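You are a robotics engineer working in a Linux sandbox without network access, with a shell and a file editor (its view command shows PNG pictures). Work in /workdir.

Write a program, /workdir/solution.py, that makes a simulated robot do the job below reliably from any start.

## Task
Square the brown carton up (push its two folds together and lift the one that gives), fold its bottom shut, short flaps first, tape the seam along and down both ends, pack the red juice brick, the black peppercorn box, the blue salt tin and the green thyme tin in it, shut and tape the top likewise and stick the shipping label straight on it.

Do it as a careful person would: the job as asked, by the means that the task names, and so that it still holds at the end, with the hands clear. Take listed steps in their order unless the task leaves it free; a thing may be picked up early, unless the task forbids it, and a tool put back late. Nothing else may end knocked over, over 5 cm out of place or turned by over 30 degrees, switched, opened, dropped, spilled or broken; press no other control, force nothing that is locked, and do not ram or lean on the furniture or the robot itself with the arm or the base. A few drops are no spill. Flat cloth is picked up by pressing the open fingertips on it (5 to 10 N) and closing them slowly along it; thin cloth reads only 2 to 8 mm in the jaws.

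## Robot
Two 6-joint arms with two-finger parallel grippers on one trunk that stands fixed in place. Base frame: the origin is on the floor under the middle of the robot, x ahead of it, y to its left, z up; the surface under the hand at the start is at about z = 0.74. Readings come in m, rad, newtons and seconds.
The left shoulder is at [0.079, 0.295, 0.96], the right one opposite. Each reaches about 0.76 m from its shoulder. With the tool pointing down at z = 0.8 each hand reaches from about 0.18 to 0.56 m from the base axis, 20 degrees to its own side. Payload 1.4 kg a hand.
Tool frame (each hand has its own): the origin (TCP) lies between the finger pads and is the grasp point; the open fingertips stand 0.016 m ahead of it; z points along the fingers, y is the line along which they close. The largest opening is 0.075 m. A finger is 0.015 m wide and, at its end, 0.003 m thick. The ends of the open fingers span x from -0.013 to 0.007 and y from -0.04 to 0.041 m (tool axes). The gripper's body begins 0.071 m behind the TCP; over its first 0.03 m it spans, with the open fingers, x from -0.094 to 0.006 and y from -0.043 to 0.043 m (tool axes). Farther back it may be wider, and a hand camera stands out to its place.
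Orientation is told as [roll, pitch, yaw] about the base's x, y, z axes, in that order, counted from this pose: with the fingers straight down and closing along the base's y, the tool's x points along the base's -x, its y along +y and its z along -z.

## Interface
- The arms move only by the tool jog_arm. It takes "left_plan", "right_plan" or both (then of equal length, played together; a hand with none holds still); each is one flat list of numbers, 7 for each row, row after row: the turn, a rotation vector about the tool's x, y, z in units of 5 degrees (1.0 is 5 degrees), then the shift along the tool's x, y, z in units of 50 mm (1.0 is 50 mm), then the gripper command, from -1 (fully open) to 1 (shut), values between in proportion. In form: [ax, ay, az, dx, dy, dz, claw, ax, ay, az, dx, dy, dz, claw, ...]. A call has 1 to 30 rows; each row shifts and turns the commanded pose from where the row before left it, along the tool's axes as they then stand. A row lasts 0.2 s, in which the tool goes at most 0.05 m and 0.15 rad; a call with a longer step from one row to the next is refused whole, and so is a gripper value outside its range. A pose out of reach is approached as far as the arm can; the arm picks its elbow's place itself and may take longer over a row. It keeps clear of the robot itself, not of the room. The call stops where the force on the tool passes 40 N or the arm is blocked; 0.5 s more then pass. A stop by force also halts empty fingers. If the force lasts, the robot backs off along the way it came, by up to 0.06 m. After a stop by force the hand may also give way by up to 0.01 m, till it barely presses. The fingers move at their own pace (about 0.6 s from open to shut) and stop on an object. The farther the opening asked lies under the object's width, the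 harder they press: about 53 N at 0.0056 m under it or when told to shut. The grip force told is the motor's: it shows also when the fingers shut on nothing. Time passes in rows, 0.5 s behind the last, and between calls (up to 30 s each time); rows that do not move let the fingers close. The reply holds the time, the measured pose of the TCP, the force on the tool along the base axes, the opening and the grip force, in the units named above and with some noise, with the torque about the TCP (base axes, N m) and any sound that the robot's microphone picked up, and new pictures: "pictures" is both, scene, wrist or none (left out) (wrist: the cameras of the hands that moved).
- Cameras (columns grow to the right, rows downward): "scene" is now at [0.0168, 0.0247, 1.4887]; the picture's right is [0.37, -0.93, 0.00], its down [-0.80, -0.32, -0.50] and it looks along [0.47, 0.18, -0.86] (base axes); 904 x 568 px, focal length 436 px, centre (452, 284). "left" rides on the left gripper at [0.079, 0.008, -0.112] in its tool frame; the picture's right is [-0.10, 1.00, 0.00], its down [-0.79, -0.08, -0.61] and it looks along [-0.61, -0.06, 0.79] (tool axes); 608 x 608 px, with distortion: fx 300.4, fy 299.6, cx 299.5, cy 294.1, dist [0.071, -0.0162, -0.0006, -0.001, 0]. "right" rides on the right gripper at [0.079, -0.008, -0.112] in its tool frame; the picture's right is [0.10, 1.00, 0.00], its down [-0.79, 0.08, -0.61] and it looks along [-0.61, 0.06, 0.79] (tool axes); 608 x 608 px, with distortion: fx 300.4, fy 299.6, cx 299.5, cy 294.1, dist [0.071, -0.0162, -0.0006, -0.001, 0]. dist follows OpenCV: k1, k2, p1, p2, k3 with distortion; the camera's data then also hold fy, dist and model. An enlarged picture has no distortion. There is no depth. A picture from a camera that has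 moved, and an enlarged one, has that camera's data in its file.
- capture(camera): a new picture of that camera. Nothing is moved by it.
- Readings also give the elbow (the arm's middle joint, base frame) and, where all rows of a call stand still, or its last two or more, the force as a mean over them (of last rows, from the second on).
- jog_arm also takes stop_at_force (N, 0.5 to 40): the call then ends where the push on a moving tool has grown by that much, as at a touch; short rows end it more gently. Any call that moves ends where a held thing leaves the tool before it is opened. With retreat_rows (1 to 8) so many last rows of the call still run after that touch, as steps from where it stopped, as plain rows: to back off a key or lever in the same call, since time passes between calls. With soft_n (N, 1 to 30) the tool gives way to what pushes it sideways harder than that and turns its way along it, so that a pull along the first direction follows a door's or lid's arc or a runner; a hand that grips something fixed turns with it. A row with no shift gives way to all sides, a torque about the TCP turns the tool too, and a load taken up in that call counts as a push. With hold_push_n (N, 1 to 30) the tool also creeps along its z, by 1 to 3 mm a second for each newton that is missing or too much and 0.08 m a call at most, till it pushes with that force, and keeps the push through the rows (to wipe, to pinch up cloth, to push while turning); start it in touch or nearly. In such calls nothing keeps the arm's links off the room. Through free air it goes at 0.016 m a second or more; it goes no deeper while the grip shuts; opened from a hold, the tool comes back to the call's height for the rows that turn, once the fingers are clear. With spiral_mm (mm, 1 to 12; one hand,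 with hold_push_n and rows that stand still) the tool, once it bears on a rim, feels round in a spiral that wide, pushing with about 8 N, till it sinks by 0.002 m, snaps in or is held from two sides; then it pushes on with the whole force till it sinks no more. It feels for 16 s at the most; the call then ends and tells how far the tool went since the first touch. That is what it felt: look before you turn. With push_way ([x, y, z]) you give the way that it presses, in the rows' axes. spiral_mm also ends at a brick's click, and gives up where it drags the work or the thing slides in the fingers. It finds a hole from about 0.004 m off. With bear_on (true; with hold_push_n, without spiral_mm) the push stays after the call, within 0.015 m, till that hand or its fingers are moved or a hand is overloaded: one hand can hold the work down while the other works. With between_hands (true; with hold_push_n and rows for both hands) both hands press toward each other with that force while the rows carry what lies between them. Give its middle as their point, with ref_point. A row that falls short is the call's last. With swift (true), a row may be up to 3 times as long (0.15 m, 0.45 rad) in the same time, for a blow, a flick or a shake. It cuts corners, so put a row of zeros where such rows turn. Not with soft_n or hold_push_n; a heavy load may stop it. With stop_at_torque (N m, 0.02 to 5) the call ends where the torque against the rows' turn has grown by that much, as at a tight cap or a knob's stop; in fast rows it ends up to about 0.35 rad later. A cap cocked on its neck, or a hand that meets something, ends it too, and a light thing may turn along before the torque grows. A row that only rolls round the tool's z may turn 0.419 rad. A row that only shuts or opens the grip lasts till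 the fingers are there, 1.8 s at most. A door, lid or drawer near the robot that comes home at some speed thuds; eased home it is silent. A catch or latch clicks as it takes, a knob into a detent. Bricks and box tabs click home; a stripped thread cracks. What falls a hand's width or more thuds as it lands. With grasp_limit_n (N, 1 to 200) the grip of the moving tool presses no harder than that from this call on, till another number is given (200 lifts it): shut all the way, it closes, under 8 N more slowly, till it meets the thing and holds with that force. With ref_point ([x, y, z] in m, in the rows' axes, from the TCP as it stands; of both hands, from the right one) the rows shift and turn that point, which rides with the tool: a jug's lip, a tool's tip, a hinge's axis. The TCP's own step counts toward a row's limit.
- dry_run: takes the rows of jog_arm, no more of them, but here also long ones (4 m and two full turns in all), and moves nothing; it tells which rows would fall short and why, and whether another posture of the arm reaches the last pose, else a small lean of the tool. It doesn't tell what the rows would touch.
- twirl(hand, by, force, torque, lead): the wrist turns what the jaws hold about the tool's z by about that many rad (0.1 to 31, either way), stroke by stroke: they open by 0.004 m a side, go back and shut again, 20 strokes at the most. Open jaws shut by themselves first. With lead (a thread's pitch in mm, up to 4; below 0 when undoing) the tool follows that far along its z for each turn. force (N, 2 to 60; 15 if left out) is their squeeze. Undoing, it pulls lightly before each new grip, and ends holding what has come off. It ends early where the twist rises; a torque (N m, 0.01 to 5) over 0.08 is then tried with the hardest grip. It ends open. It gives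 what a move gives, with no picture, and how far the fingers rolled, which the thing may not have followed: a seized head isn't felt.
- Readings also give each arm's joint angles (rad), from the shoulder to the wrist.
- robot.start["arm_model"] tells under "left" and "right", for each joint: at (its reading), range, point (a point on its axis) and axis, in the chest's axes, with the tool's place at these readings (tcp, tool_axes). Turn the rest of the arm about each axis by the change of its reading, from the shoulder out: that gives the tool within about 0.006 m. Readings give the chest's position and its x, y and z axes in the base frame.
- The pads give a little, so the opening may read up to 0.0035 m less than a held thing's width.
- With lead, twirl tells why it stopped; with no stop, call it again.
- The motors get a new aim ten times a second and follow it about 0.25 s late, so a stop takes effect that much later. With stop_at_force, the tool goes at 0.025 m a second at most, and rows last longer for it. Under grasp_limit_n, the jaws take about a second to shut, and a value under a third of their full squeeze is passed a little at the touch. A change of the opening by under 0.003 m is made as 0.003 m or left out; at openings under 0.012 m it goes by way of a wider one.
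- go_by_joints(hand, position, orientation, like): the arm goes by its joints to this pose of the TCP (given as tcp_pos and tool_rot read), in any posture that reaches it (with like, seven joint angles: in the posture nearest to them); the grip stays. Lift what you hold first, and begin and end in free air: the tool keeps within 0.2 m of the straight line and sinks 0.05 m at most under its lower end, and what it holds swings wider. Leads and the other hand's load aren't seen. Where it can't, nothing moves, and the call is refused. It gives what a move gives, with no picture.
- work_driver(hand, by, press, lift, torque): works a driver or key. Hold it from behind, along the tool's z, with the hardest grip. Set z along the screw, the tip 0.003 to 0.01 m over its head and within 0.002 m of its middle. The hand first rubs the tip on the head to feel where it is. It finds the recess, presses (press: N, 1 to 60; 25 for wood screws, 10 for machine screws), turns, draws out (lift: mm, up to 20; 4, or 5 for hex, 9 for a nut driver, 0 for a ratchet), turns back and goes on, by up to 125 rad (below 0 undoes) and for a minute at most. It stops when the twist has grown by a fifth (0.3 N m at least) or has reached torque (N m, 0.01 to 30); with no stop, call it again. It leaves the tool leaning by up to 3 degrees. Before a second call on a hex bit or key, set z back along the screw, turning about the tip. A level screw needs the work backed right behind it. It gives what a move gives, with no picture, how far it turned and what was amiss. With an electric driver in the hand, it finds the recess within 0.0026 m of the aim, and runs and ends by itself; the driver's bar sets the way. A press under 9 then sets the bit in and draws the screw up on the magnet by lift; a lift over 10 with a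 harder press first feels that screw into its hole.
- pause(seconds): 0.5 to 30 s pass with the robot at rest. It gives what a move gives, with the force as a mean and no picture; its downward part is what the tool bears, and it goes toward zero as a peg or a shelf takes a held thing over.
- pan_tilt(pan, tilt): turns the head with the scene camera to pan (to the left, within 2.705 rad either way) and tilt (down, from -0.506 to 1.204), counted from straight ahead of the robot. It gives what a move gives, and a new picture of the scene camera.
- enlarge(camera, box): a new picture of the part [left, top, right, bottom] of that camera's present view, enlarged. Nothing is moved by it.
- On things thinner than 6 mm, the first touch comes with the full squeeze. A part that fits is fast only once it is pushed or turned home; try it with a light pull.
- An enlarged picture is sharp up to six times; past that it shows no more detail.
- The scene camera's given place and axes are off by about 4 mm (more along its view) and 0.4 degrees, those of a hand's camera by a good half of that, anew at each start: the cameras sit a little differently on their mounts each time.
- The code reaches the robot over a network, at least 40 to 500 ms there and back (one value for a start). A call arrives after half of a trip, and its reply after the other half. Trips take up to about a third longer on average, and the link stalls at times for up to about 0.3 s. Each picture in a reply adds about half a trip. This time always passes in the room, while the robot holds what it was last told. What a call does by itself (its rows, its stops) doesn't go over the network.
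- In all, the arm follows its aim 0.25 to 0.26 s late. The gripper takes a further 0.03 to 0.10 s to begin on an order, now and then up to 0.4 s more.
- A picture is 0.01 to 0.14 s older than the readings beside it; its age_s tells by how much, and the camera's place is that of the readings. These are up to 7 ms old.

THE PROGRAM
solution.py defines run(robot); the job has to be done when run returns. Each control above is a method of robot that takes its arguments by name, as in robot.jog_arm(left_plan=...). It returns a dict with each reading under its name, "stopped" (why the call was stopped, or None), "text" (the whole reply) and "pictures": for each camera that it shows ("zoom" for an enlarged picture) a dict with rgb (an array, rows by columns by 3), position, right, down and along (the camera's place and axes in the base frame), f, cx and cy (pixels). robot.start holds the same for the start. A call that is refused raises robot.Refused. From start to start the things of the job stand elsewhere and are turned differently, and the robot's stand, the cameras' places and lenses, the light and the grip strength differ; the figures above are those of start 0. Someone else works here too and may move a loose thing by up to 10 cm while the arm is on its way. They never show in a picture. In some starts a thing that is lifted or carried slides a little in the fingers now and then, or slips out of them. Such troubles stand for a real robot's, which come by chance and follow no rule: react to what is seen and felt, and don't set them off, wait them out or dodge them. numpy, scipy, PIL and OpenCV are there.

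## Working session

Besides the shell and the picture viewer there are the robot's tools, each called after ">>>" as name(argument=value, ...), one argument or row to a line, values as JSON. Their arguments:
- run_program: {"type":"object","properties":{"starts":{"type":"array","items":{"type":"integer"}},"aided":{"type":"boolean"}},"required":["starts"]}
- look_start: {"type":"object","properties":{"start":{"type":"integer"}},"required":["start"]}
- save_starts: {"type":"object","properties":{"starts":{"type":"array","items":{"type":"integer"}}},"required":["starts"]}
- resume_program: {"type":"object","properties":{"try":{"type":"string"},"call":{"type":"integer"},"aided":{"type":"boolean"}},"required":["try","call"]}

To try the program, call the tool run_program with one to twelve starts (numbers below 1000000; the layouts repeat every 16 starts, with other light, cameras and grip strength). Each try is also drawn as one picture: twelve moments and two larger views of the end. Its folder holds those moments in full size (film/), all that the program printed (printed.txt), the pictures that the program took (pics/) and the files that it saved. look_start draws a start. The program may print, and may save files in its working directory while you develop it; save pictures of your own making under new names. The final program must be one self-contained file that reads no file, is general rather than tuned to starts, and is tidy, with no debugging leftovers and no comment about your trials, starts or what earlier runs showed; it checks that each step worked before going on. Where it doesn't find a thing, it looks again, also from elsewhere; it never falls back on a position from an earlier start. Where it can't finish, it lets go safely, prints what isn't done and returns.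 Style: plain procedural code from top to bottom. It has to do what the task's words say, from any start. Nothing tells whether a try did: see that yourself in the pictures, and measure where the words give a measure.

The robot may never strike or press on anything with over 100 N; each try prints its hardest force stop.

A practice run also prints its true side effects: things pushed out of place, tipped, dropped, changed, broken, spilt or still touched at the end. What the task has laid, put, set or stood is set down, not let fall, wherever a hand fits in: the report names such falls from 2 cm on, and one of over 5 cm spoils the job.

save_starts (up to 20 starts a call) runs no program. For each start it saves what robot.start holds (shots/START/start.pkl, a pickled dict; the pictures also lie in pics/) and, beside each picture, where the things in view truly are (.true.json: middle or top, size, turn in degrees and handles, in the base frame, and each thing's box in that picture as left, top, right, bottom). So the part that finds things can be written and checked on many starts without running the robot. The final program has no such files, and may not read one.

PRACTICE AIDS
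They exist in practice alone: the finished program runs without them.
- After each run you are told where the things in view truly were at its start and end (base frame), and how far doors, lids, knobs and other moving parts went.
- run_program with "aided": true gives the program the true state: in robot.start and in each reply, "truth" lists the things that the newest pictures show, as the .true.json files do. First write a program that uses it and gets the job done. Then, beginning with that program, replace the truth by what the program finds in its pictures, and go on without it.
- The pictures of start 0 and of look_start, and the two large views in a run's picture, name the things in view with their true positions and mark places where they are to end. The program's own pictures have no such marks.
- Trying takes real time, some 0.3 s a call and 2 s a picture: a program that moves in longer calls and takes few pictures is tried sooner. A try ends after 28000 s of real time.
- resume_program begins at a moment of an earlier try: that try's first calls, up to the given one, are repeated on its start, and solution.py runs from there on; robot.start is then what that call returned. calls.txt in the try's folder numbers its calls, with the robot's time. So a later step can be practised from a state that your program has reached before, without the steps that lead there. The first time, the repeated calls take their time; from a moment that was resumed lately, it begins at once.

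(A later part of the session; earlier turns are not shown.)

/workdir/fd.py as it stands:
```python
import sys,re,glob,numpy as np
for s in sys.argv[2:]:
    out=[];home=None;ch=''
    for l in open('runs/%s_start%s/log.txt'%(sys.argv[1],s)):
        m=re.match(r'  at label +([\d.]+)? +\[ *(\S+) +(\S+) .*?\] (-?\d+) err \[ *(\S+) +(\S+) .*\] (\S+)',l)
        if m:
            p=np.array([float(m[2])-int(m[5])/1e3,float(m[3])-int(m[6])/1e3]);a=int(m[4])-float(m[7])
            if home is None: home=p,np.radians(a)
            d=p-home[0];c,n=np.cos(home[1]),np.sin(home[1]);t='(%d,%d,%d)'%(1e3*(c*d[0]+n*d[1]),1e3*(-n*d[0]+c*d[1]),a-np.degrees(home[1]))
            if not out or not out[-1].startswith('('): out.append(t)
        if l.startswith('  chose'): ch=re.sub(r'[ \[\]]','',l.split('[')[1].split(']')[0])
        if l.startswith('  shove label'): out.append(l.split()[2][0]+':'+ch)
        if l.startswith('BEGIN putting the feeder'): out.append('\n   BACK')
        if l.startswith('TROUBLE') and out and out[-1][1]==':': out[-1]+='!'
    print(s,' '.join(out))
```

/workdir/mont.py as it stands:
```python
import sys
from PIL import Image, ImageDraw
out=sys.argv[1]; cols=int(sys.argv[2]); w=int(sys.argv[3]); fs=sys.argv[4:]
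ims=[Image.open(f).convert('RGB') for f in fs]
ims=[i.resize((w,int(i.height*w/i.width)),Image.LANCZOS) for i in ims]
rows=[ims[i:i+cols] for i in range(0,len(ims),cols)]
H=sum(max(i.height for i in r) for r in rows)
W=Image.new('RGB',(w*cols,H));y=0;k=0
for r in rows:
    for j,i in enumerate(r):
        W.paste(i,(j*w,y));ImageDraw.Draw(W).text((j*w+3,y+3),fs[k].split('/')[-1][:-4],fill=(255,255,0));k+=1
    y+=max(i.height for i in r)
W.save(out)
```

```bash
cd /workdir && sed -n 1,36p src/f_fold.py; sed -n 165,222p src/f_fold.py; sed -n '/^def search/,/^def /p;/^def pick/,/^def /p;/^def ways/,/^def /p' src/a_arm.py; cat src/i_label.py
```

```text
# ---- carrying the carton by a flap
def upper_end(K): return int(K[2, 2] > 0)
def carton_path(K, goal):
    """The carton's frames on its way between two places, lifted only if it is to be tipped, and a rating of the room that it has."""
    shape = S['skew'], S['flaps']
    tipped = norm(K[2, :3] - goal[2, :3]) > 0.5; swung = [shifted(goal, sway * goal[:3, 1]) for sway in (-0.04, 0.04) if tipped and abs(goal[2, 2]) > 0.7]
    path = [K] + [shifted(resting(between(K, goal, t), *shape), (0.02 if tipped else 0.002) * Z) for t in np.linspace(0, 1, 7)] + [goal]
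    return path, min([clearance(panels(T, *shape)) for T in path[2::2] + swung] + [inside(at(goal, CORNERS * V(0.065, 0.04, 0.03)))]) / 0.02
def landing(goal):
    """This frame for the carton, or one beside it that is wholly on the table if the carton is tipped on its way there."""
    tipped = norm(S['K'][2, :3] - goal[2, :3]) > 0.5
    return shifted(goal, tipped * max(0.005 - inside(at(goal, CORNERS * V(LENGTH, WIDTH, HEIGHT) / 2)), 0) * S['at']['table'][:3, 0])
def carry_ways(goal, end):
    """The best pinch of each hand on each flap of one end, for the carton's way to this frame."""
    K = S['K']; skew, flaps = S['skew'], S['flaps']; goal = landing(goal); boards = panels(np.eye(4), skew, flaps); path, room = carton_path(K, goal)
    frames = np.array([K] + path + [goal]); moving = stages([(T, skew, flaps) for T in frames])
    for k in range(4 + 4 * end, 8 + 4 * end):
        F, half = boards[k]
        def way(*how):
            T = pinch(half[0], *how); back = shifted(T, -0.05 * T[:3, 2])
            return F @ np.array([back] + [T] * len(path) + [back])
        options = ways(way, (1, -1), (45, 60, 30, 75, 15, 90, 0, 105, -15), (0, 0.025, 0.05), (1, -1))
        for hand in HANDS:
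            poses, rating = pick(hand, frames, options, 0.012, width=0.03, skip=['arm'], carton=moving[:k] + moving[k + 1:])
            yield poses, min(room, rating) - 0.1 * (flaps[end, k % 4] > -20 * D) - 0.3 * (flaps[end, k % 4] > 15 * D) - 5 * (flaps[end, k % 4] > 56 * D) - 0.4 * S['missed'].count(k), hand, k
def move_carton(goal, end):
    """Pinch a flap of one end, and carry the carton to this frame."""
    (near, grip, *way, down, off), _, hand, flap = best(max(carry_ways(goal, end), key=lambda w: w[1]))[0]
    P('  move', hand, np.round(goal[:3, 3], 3), round(heading(goal[:3, 0]) / D), round(_, 2))  # dev
    S['missed'].append(flap); pinch_flap(hand, near, grip); S['missed'] = []; go(hand, *way); feel_flap(hand); go(hand, down, speed=0.05); servo(hand, down, limit=5); jaws(hand, 0.03)
    loc(np.eye(4), 'down')  # dev
    set_carton(landing(goal), S['skew'], S['flaps']); go(hand, off, speed=0.06)
def bring(goal, slack=1):
    """Bring the standing carton into this frame, unless it is there within so many times the usual."""
    def there(k=1): return S['K'][2, 2] * goal[2, 2] > 0.7 and norm((S['K'] - goal)[:3, 3]) < 0.02 * k and norm((S['K'] - goal)[:3, 0]) < 7 * D * k
    if not there(slack): persist(lambda: move_carton(goal, upper_end(goal)), lambda: measure(4, 6) and there(), 4)
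def folded(i, least=30):
    end = upper_end(S['K'])
    return measure(3, some_flaps(end, [i], 12)) and S['flaps'][end, i] > least * D
def shut_long_flaps():
    """Fold each long flap that still stands too steep to be caught for taping."""
    for i in sides(S['K'], (0, 2)):
        if S['flaps'][upper_end(S['K']), i] < 36 * D: work(lambda: fold_long_flap(i, *[way for way, _ in best(*long_flap_ways(S['K'], S['flaps'], i))]), lambda: folded(i, 36))
def shut_end():
    """Fold the upper end shut, short flaps first."""
    end = upper_end(S['K']); left = sides(S['K'], (0, 2))[0]
    for i in ends(S['K']): work(lambda: crease(i), lambda: folded(i))
    mark('creased%d' % end)  # dev
    work(lock_short_flaps, lambda: folded(left) and S['flaps'][end, [1, 3]].min() > 75 * D)
    mark('locked%d' % end)  # dev
    shut_long_flaps()
# ---- turning the carton over
def clasp(side, way, along):
    """A pose in the carton's frame with the open fingertips on a long wall; the fingers slant a little toward a heading in that wall."""
    z = V(np.cos(way * D), 0, np.sin(way * D)) * np.sin(14 * D) - side * np.cos(14 * D) * Y
    return frame(axes(z, side * Y), V(along, side * (WIDTH / 2 + BOARD + 0.001), 0.01))
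def tipping_ways(K, spot):
    """The carton's way from this frame to this place, and on over its far end; and each hand's best clasp for that, of which the left one need not turn along."""
    ahead = np.sign(K[0, 0]); square = frame(rz(heading(spot[:3, 0]) - heading(ahead * K[:3, 0])) @ K[:3, :3], V(*spot[:2, 3], K[2, 3]))
    path, room = carton_path(square, resting(square @ frame(ry(-ahead * 90 * D), 0 * Z), S['skew'], S['flaps'])); yield path[-1], room
    for hand, side in zip(HANDS, np.sign(K[1, 1]) * V(1, -1)):
        def way(toward, turns, off):
            T = clasp(side, toward, -0.03 * ahead); W = [frame((G if turns else square)[:3, :3] @ T[:3, :3], at(G, T[:3, 3])) for G in path]
            return [frame(W[0][:3, :3], at(K, T[:3, 3] + side * back * Y)) for back in (off, 0)] + W + [shifted(W[-1], side * off * square[:3, 1])]
        rated = [pick(hand, np.eye(4), ways(way, range(0, 360, 10), [turns], [off]), 0.012, width=0.04, skip=['arm', 'carton']) for turns, off in ((True, 0.03), (False, 0.02))[:1 + (hand == 'left')]]
        yield rated[0] if rated[0][1] > rated[-1][1] - 0.8 else (rated[-1][0], rated[-1][1] - 0.8)
def shove_carton(K, spot):
    """Push the carton along the table, to where both hands can get at its long walls."""
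    choices = [(axis, far, 2 * axis, hand) for far in (0.03, 0.05, 0.07, 0.09) for axis in (*K[:3, :2].T, *-K[:3, :2].T) for hand in HANDS]
    def rate(how):
        G = shifted(K, how[0] * how[1]); yield clearance(panels(G, S['skew'], S['flaps'])) / 0.02
        yield from (rating + 0.8 for _, rating in tipping_ways(G, spot))
        yield shoving_way('carton', *how)[1] + 0.5
    how = make_room(rate, choices, [3 * how[1] for how in choices], K)[0]; S['least'] = -1.1; shove('carton', *how); measure(1, 6)
def tip_over():
    """Take the carton between both hands by its long walls, and lay it on its far end."""
    places = list(itertools.product(np.arange(0.34, 0.52, 0.03), (0, 0.02, -0.02), V(0, 3, -3, 6, -6) * D))
    def rate(T): return (rating for _, rating in tipping_ways(S['K'], T))
    for shoves in range(3):
        spot, rating = make_room(rate, [place(*p) for p in places], [norm(V(x - 0.43, y)) + abs(t) / 2 for x, y, t in places])
        if rating > -0.5 or shoves == 2: break
        shove_carton(S['K'], place(0.37, 0, 0))
    (goal, _), (L, _), (R, _) = best(*tipping_ways(S['K'], spot))
    P('  tip', np.round(spot[:2, 3], 3), rating)  # dev
    def hold(k, force, speed=0.08):
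        F = force * unit((L[k] - R[k])[:3, 3]); play({'left': bear('left', L[k], -F), 'right': bear('right', R[k], F)}, speed)
        loc(np.eye(4), k)  # dev
    travel('left', L[0], 0 if np.allclose(L[0][:3, :3], L[-1][:3, :3]) else 0.04); travel('right', R[0], 0.04)
    for hand, W in zip(HANDS, (L, R)): servo(hand, between(W[0], W[1], 0.5))
    hold(1, 5, 0.03); hold(2, 6, 0.04); hold(2, 9)
    if abs(norm(tip('left') - tip('right')) - WIDTH - 2 * BOARD) > 0.015: raise Failed('the carton is not between the hands')
    for k in range(3, len(L) - 1): hold(k, 9)
    hold(-2, 0, 0.03); play({'left': bear('left', L[-1]), 'right': bear('right', R[-1])}, 0.06)
    set_carton(goal, S['skew'], S['flaps'])
def ways(make, *ranges):
    """The lists of poses that make gives for all settings, and a small price for those that come later in their ranges."""
    index = list(itertools.product(*[range(len(r)) for r in ranges]))
    WHICH.append([[r[i] for r, i in zip(ranges, k)] for k in index])  # dev
    return np.array([make(*[r[i] for r, i in zip(ranges, k)]) for k in index]), np.sum(index, 1) * 3e-4, WHICH[-1]
def pick(hand, T, options, enough=0.02, force=None, **kw):
def pick(hand, T, options, enough=0.02, force=None, **kw):
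    """The best of these ways, laid into the frame T, and its room and reach as a share of enough; a force must not bend the wrist too far."""
    poses = T @ options[0]; q, m = ik(hand, poses)
    score = np.minimum(m.min(1) * 0.1, (1.5 - np.abs(np.diff(q, axis=1)).max((1, 2), initial=0)) * 0.1); ok = score > 0
    if ok.any(): score[ok] = np.minimum(score[ok], gap(hand, q[ok], **kw).min(1))
    if force is not None: score[ok] = np.minimum(score[ok], [0.07 * (0.22 - norm(force @ jacobian(hand, Q[len(Q) // 2])[:3] / STIFF)) for Q in q[ok]])
    score = np.minimum(score, enough) - ~ok; k = (score - options[1]).argmax()
    if not S.get('quiet'): P('  chose', hand, options[2][k], round(score[k], 4), why(hand, poses[k], enough, **kw))  # dev
    return poses[k], score[k] / enough
def aim_axes(lean, toward, camera):
def search(rate, choices, prices):
    """The choice with the best rating less its price; a rating is 1 at most."""
    best = -np.inf, None
    quiet = S.get('quiet'); S['quiet'] = True  # dev
    for k in np.argsort(prices):
        if 1 - prices[k] <= best[0]: break
        worst = 1
        for r in rate(choices[k]):
            worst = min(worst, r)
            if worst - prices[k] <= best[0]: break
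        else: best = worst - prices[k], choices[k], worst
    S['quiet'] = quiet  # dev
    if not quiet: P('  search', np.round(best[2], 2), 'price %.2f' % (best[2] - best[0]))  # dev
    return best[1:]
# ---- the label
def label_grip(lean, slant, camera, x, z):
    """A pose in the label's frame with the jaws on its near end, slanted to its length."""
    return tool(lean, slant, camera, 0.016 - LABEL[0] / 2 + x, 0, z)
def label_spot():
    """The frame that the label is to have on the left half of the top."""
    return seam(S['K']) @ frame(rz(np.pi), -0.032 * Y)
def label_ways(slant, camera):
    """The left hand's ways to peel the label off and to lay it down, far end first."""
    free = LABEL[0] - 0.016; peel = (-0.045, 0), (0, 0), (-0.005, 0.03), (-0.03, 0.09)
    lay = [(free - np.sqrt(free ** 2 - min(z, 0.05) ** 2), z) for z in (0.075, 0.05, 0.035, 0.02, 0.006)] + [(-0.04, 0.015)]
    yield pick('left', S['at']['label'], ways(lambda lean: [label_grip(lean, slant, camera, *p) for p in peel], (70, 65, 60, 52)), 0.01, width=0.03, touch=['label'])
    yield pick('left', label_spot(), ways(lambda lean: [label_grip(lean, slant, camera, *p) for p in lay], (62, 56, 50)), 0.006, width=0, touch=['carton'])
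def best_label_grip():
    grips = list(itertools.product(range(-45, 46, 5), (90, -90))); del S['things']['label'][2:]
    return search(lambda how: (r for _, r in label_ways(*how)), grips, [abs(slant) / 60 for slant, _ in grips])
def dabs(places, hands=HANDS):
    """The poses over and on these places of the label, for the best of these hands; and that hand."""
    options = ways(lambda lean, toward, camera: [tool(lean, toward, camera, x, y, z) for x, y in places for z in (0.025, 0)], (12, 5, 20), (90, 45, 0, 135, -45, -90), range(0, 360, 45))
    way, _, hand = best(max([(*pick(hand, label_spot(), options, 0.015, width=0.03, touch=['carton']), hand) for hand in hands[::-1]], key=lambda rated: rated[1]))[0]
    return way.reshape(-1, 2, 4, 4), hand
def lay_label():
    """Peel the label off its feeder, lay it on the carton, and hold it there while the fingers let go."""
    locate('label'); slant, camera = best_label_grip()[0]; ((near, grip, *lift), _), ((above, *lay, off), _) = best(*label_ways(slant, camera))
    travel('left', near, 0.03); servo('left', near); was = S['at']['label']; pic = close_up(was[:3, 3], 0.1)
    if in_view('label', pic) and (not check('label', [pic], 0.012, 0.5) or norm((S['at']['label'] - was)[:3, 3]) > 0.006): raise Failed('the label is not where it was')
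    del S['things']['label'][2:]
    for back in np.outer((0, -0.007, -0.014), was[:3, 0]):
        go('left', shifted(grip, back), speed=0.05); servo('left', shifted(grip, back), limit=5); jaws('left', 0)
        if opening('left') < 0.003: break
        jaws('left', 0.03)
    else: raise Failed('the jaws are on the feeder, not on the label')
    go('left', *[shifted(T, back) for T in lift], speed=0.06)
    lab('lifted')  # dev
    carry('left', np.eye(4), np.array([(x, 0, z, 0.03) for x in (-0.015, 0.015) for z in (0.04, 0.07)])); travel('left', above, speed=0.15); carry('left', None, None); servo('left', above)
    lab('above')  # dev
    if check('label', [close_up(was[:3, 3], 0.1)]): raise Failed('the label has stayed on its feeder')
    R = axes(above[:3, 2], label_spot()[:3, :3] @ level((90 + slant) * D))[:, [2, 0, 1]] @ ry(5 * D) @ rz(-slant * D); held = frame(R, tip('left')) @ offset(LABEL[0] / 2 - 0.016, 0, 0)
    T, share = refine([close_up(held[:3, 3], 0.12)], 'white', KINDS['label'][3], held, 0.02, 0.5)
    P('  label held', round(share, 2), np.round(at(inv(held), T[:3, 3]), 3), round(heading((inv(held) @ T)[:3, 0]) / D, 1))  # dev
    if share > 0.6: *lay, off = held @ inv(T) @ np.array([*lay, off])
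    go('left', *lay, speed=0.04); servo('left', lay[-1], limit=5); (over, hold), = dabs([(0.035, 0)], ['right'])[0]
    lab('laid')  # dev
    travel('right', over, 0.03); servo('right', shifted(hold, 0.012 * Z)); push('right', hold, -6 * Z)
    play({'left': bear('left', shifted(lay[-1], 0.004 * Z))}, widths={'left': 0.014}); go('left', off, speed=0.04); park('left'); lift_off('right', hold, 0.03 * Z)
    lab('free')  # dev
def label_lies():
    """Look whether the label lies straight on the top."""
    measure(); goal = label_spot(); T, share = refine([close_up(goal[:3, 3], 0.14)], 'white', KINDS['label'][3], goal, 0.02)
    P('  label lies', round(share, 2), np.round(at(inv(goal), T[:3, 3]), 3), round(heading((inv(goal) @ T)[:3, 0]) / D, 1))  # dev
    return share > 0.5 and norm((T - goal)[:3, 0]) < 10 * D
def stick_label():
    persist(lay_label, label_lies); spots, hand = dabs([(x, y) for x in (0.035, 0, -0.035) for y in (0.015, -0.015)]); travel(hand, spots[0][0], 0.03)
    for over, on in spots: go(hand, over); push(hand, on, -5 * Z); push(hand, over, 0 * Z)
    lab('dabbed')  # dev
    if not label_lies(): raise Failed('the label does not lie straight')
def lab(tag):  # dev
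    T = label_spot(); t = truth().get('shipping label')
    P('   label', tag, t and (np.round(at(inv(T), t['centre']), 3), round(t['yaw'] + 90 - heading(T[:3, 0]) / D), t['tilt'], t['foot_top_z']), 'tip', np.round(at(inv(T), tip('left')), 3), np.round(felt('left'), 1), opening('left'))
```

```bash
cd /workdir && python fd.py 122 248 264 280 249 265 281 242 258 274; grep -h "  item \|  feeder \|opening spot\|  opening \|gun spot" runs/122_start{248,264,280,249,265,242,274}/log.txt | cut -c1-150; python mont.py v/m.png 3 620 v/top0.png v/top1.png v/top2.png v/top3.png v/top4.png
```

```text
248 (0,0,0) r:30,45,0,1.35 (35,-1,2) r:-20,45,0,0.7 (50,-102,19) r:15,45,0,0.7 (60,-131,14) r:15,45,0,0.7 (77,-262,10) r:30,45,0,1 (92,-392,13) 
   BACK (92,-392,13) r:30,0,0,1.35 (82,-254,0) r:45,0,0,1.35 (86,-116,0) r:55,0,180,0.7 (87,-5,0) r:-10,-15,0,0.7 (29,0,-3)
264 (0,0,0) r:30,45,0,1.35 (33,-1,3) r:-20,45,0,0.7 (51,-100,24) r:15,45,0,0.7 (64,-132,18) r:15,45,0,0.7 (74,-166,12) r:15,45,0,0.7 (90,-296,10) r:30,45,0,1 (95,-332,5) r:0,0,180,1.35 (93,-351,2)
280 (0,0,0) r:30,45,0,1.35 (37,-1,4) r:-20,45,0,0.7 (51,-100,21) r:15,45,0,0.7 (62,-134,14) r:15,45,0,0.7 (82,-271,12) r:30,45,0,1 (95,-393,11)
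249 (0,0,0) r:55,0,0,1 (24,0,1) r:-20,15,0,0.7! (30,-68,8) r:-20,0,0,0.7! (36,-154,3) r:-20,0,0,1! (38,-220,3) r:30,45,0,1 (55,-375,13) r:45,15,0,0.7 (58,-382,9) r:45,15,0,0.7 (60,-390,3) 
   BACK (60,-390,4) r:30,15,0,1 (58,-247,-3) r:45,0,0,0.7 (60,-156,0) r:55,15,180,1 (62,-11,0) r:55,15,180,0.7 (62,-4,0) r:-10,-15,0,0.7 (25,-1,-3) r:-20,0,0,0.7 (25,-1,-3)
265 (0,0,0) r:55,0,0,1 (27,0,0) r:-20,15,0,0.7! (32,-67,8) r:-20,0,0,0.7 (36,-161,3) r:-20,0,0,1 (39,-277,1) r:30,45,0,1 (48,-408,7) 
   BACK (48,-408,7) r:30,15,0,1 (44,-261,-1) r:55,0,0,1 (48,-121,0) r:55,15,180,0.7 (48,-1,0) r:0,-30,0,0.7 (21,0,0)
281 (0,0,0) r:55,0,0,1 (26,0,1) r:-20,15,0,0.7! (30,-69,9) r:-20,0,0,0.7! (35,-156,3) r:-20,0,0,0.7 (39,-252,4) r:30,45,0,1 (54,-396,6) 
   BACK (54,-396,6) r:30,15,0,1 (46,-256,5) r:55,-15,0,1.35 (49,-115,0) r:55,15,180,0.7 (48,-5,0) r:-20,0,0,1 (24,-2,-1) r:-20,0,0,1 (21,-2,0)
242 (0,0,0) r:55,0,180,1.35 (25,3,-1) r:55,15,180,1 (25,16,-1) r:55,15,180,0.7 (25,16,-1) r:55,15,180,0.7 (25,30,0)
258 (0,0,0) r:55,0,180,1.35 (5,2,-2) r:55,0,180,1.35 (49,8,-3)
274 (0,0,0) r:55,0,180,1.35 (8,1,-1) r:55,0,180,1.35 (18,2,-1) r:55,15,180,0.7 (18,24,0) 
   BACK (18,24,0)
  feeder [ 0.028 -0.4    0.   ] opening [ 0.42  -0.055] 24
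  item red juice brick right [ 0.414 -0.086] [ 0.186 -0.675] (-8, 0.5, 0) 1
  item blue salt tin right [ 0.527 -0.018] [ 0.293 -0.781] (22, 0.5, 0) 1
  item green thyme tin right [ 0.364 -0.004] [ 0.168 -0.552] (0, 0.5, 0) 1
  item black peppercorn box left [0.418 0.149] [0.273 0.014] (0, 0.5, 0) 0.3
  item black peppercorn box right [0.277 0.014] [ 0.151 -0.746] (0, 0.5, 0) 0.2
  item black peppercorn box right [0.278 0.006] [ 0.151 -0.746] (0, 0.5, 0) 0.2
  opening [ 0.42  -0.055] 24 1 []
  gun spot [ 0.026 -0.579] -54 0.6 ready -2.6
  opening spot [ 0.42  -0.055] 24 1
  item blue salt tin right [ 0.292 -0.788] [ 0.291 -0.357] (-24, 0.5, 0) 1
  gun spot [ 0.362 -0.251] -44 0.84 ready 1.0
   item {'name': 'red juice brick', 'centre': [0.396, -0.018, 0.765], 'size': [0.085, 0.048, 0.036], 'yaw': -22.0, 'tilt': 0, 'foot_top_z': [0.747, 0.
   item {'name': 'black peppercorn box', 'centre': [0.376, -0.074, 0.762], 'size': [0.068, 0.044, 0.03], 'yaw': -21.0, 'tilt': 0, 'foot_top_z': [0.747
   item {'name': 'blue salt tin', 'centre': [0.475, -0.047, 0.767], 'size': [0.052, 0.052, 0.04], 'yaw': 96.0, 'tilt': 0, 'foot_top_z': [0.747, 0.787]
   item {'name': 'green thyme tin', 'centre': [0.434, -0.097, 0.764], 'size': [0.046, 0.046, 0.038], 'yaw': 144.0, 'tilt': 5, 'foot_top_z': [0.743, 0.
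  feeder [ 0.028 -0.35   0.   ] opening [ 0.42  -0.005] 32
  item red juice brick right [ 0.414 -0.086] [ 0.186 -0.533] (-8, 0.5, 0) 1
  item blue salt tin right [ 0.528 -0.018] [ 0.293 -0.78 ] (22, 0.5, 0) 1
  item green thyme tin right [ 0.364 -0.004] [ 0.204 -0.692] (0, 0.5, 0) 1
  item black peppercorn box left [0.419 0.149] [0.272 0.015] (0, 0.5, 0) 0.3
  item black peppercorn box right [0.278 0.011] [ 0.433 -0.356] (0, 0.5, 0) 0.29
  opening [ 0.42  -0.005] 32 0.84 ['black peppercorn box']
  gun spot [ 0.025 -0.588] -39 1 ready 1.0
  item black peppercorn box right [ 0.43  -0.356] [0.272 0.015] (0, 0.5, 0) 0.3
  opening spot [ 0.42  -0.005] 32 0.84
  feeder [ 0.028 -0.4    0.   ] opening [ 0.42  -0.055] 24
  item red juice brick right [ 0.414 -0.087] [ 0.185 -0.71 ] (-8, 0.5, 0) 0.92
  item blue salt tin right [ 0.527 -0.018] [ 0.291 -0.78 ] (22, 0.5, 0) 1
  item green thyme tin right [ 0.364 -0.005] [ 0.185 -0.568] (0, 0.5, 0) 0.69
  item black peppercorn box left [0.419 0.149] [0.272 0.015] (0, 0.5, 0) 0.3
  item black peppercorn box right [0.279 0.015] [ 0.397 -0.391] (0, 0.5, 0) 0.2
  opening [ 0.42  -0.055] 24 1 []
  gun spot [ 0.021 -0.536] -38 0.4 ready -5.9
  opening spot [ 0.42  -0.055] 24 1
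  gun spot [-0.001 -0.51 ] -1 0.12 ready 0.8
  feeder [ 0.028 -0.4    0.   ] opening [ 0.42  -0.055] 24
  item green thyme tin right [ 0.43  -0.235] [ 0.187 -0.639] (0, 0.5, 0) 1
  item red juice brick right [0.529 0.055] [ 0.187 -0.745] (40, 0.5, 0) 1
  item red juice brick right [0.442 0.079] [ 0.187 -0.745] (22, 0.5, 0) 1
  item blue salt tin right [0.407 0.167] [ 0.276 -0.798] (32, 0.5, 0) 1
  item black peppercorn box right [0.284 0.012] [ 0.133 -0.515] (0, 0.5, 0) 0.73
  opening [ 0.42  -0.055] 24 1 []
  gun spot [ 0.018 -0.593] -38 1 ready 1.0
  opening spot [ 0.42  -0.055] 24 1
   item {'name': 'red juice brick', 'centre': [0.399, -0.026, 0.765], 'size': [0.085, 0.048, 0.036], 'yaw': 160.0, 'tilt': 0, 'foot_top_z': [0.747, 0.
   item {'name': 'black peppercorn box', 'centre': [0.382, -0.081, 0.762], 'size': [0.068, 0.044, 0.03], 'yaw': 158.0, 'tilt': 0, 'foot_top_z': [0.747
   item {'name': 'blue salt tin', 'centre': [0.467, -0.056, 0.766], 'size': [0.052, 0.052, 0.04], 'yaw': -33.0, 'tilt': 6, 'foot_top_z': [0.743, 0.789
   item {'name': 'green thyme tin', 'centre': [0.452, -0.114, 0.766], 'size': [0.046, 0.046, 0.038], 'yaw': 114.0, 'tilt': 9, 'foot_top_z': [0.742, 0.
  feeder [ 0.028 -0.4    0.   ] opening [ 0.42  -0.055] 24
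  item green thyme tin right [ 0.429 -0.235] [ 0.167 -0.728] (0, 0.5, 0) 1
  item red juice brick right [0.528 0.054] [ 0.273 -0.763] (40, 0.5, 0) 1
  item blue salt tin right [0.406 0.166] [ 0.238 -0.693] (32, 0.5, 0) 0.41
  item black peppercorn box right [0.284 0.012] [ 0.184 -0.605] (0, 0.5, 0) 0.54
  opening [ 0.42  -0.055] 24 1 []
  gun spot [ 0.003 -0.573] -28 0.9 ready 0.9
  opening spot [ 0.42  -0.055] 24 1
   item {'name': 'red juice brick', 'centre': [0.413, -0.019, 0.765], 'size': [0.085, 0.048, 0.036], 'yaw': 154.0, 'tilt': 0, 'foot_top_z': [0.747, 0.
   item {'name': 'black peppercorn box', 'centre': [0.37, -0.071, 0.762], 'size': [0.068, 0.044, 0.03], 'yaw': 159.0, 'tilt': 0, 'foot_top_z': [0.747,
   item {'name': 'blue salt tin', 'centre': [0.481, -0.047, 0.767], 'size': [0.052, 0.052, 0.04], 'yaw': -27.0, 'tilt': 0, 'foot_top_z': [0.747, 0.787
   item {'name': 'green thyme tin', 'centre': [0.452, -0.101, 0.765], 'size': [0.046, 0.046, 0.038], 'yaw': 132.0, 'tilt': 8, 'foot_top_z': [0.742, 0.
  feeder [0.027 0.027 0.   ] opening [ 0.44  -0.105] 8
  item red juice brick right [ 0.419 -0.031] [ 0.324 -0.53 ] (0, 0.5, 0) 1
  item blue salt tin right [ 0.502 -0.121] [ 0.272 -0.76 ] (0, 0.5, 0) 0.91
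  item green thyme tin right [ 0.651 -0.038] [ 0.059 -0.584] (40, 0.5, 0) 0.5
  item black peppercorn box right [ 0.574 -0.089] [ 0.413 -0.477] (-24, 0.5, 14) 0.25
  item black peppercorn box left [ 0.597 -0.027] [0.518 0.124] (40, 0.5, 0) 0.4
  item black peppercorn box left [ 0.594 -0.021] [0.518 0.124] (40, 0.5, 0) 0.4
  item black peppercorn box left [ 0.595 -0.02 ] [0.518 0.124] (40, 0.5, 0) 0.4
  feeder [0.027 0.027 0.   ] opening [ 0.46 -0.13] 0
  item red juice brick right [ 0.419 -0.03 ] [ 0.33  -0.535] (0, 0.5, 0) 0.97
  item blue salt tin right [ 0.503 -0.12 ] [ 0.277 -0.765] (0, 0.5, 0) 1
  item green thyme tin right [ 0.651 -0.037] [-0.006 -0.518] (40, 0.5, 0) 0.5
  item black peppercorn box right [ 0.574 -0.087] [ 0.082 -0.606] (-24, 0.5, 14) 0.46
  opening [ 0.46 -0.13] 0 0.93 []
  gun spot [ 0.165 -0.555] -43 0.6 ready -68.1
  opening spot [ 0.46 -0.13] 0 0.93
  item black peppercorn box right [ 0.083 -0.608] [ 0.294 -0.429] (-24, 0.5, 0) 1
  gun spot [ 0.467 -0.39 ] 60 0.96 ready 1.0
   item {'name': 'red juice brick', 'centre': [0.394, -0.005, 0.765], 'size': [0.085, 0.048, 0.036], 'yaw': -22.0, 'tilt': 0, 'foot_top_z': [0.747, 0.
   item {'name': 'black peppercorn box', 'centre': [0.375, -0.066, 0.762], 'size': [0.068, 0.044, 0.03], 'yaw': 159.0, 'tilt': 0, 'foot_top_z': [0.747
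   item {'name': 'blue salt tin', 'centre': [0.476, -0.038, 0.767], 'size': [0.052, 0.052, 0.04], 'yaw': -11.0, 'tilt': 0, 'foot_top_z': [0.747, 0.787
   item {'name': 'green thyme tin', 'centre': [0.429, -0.089, 0.762], 'size': [0.046, 0.046, 0.038], 'yaw': -98.0, 'tilt': 0, 'foot_top_z': [0.743, 0.
```

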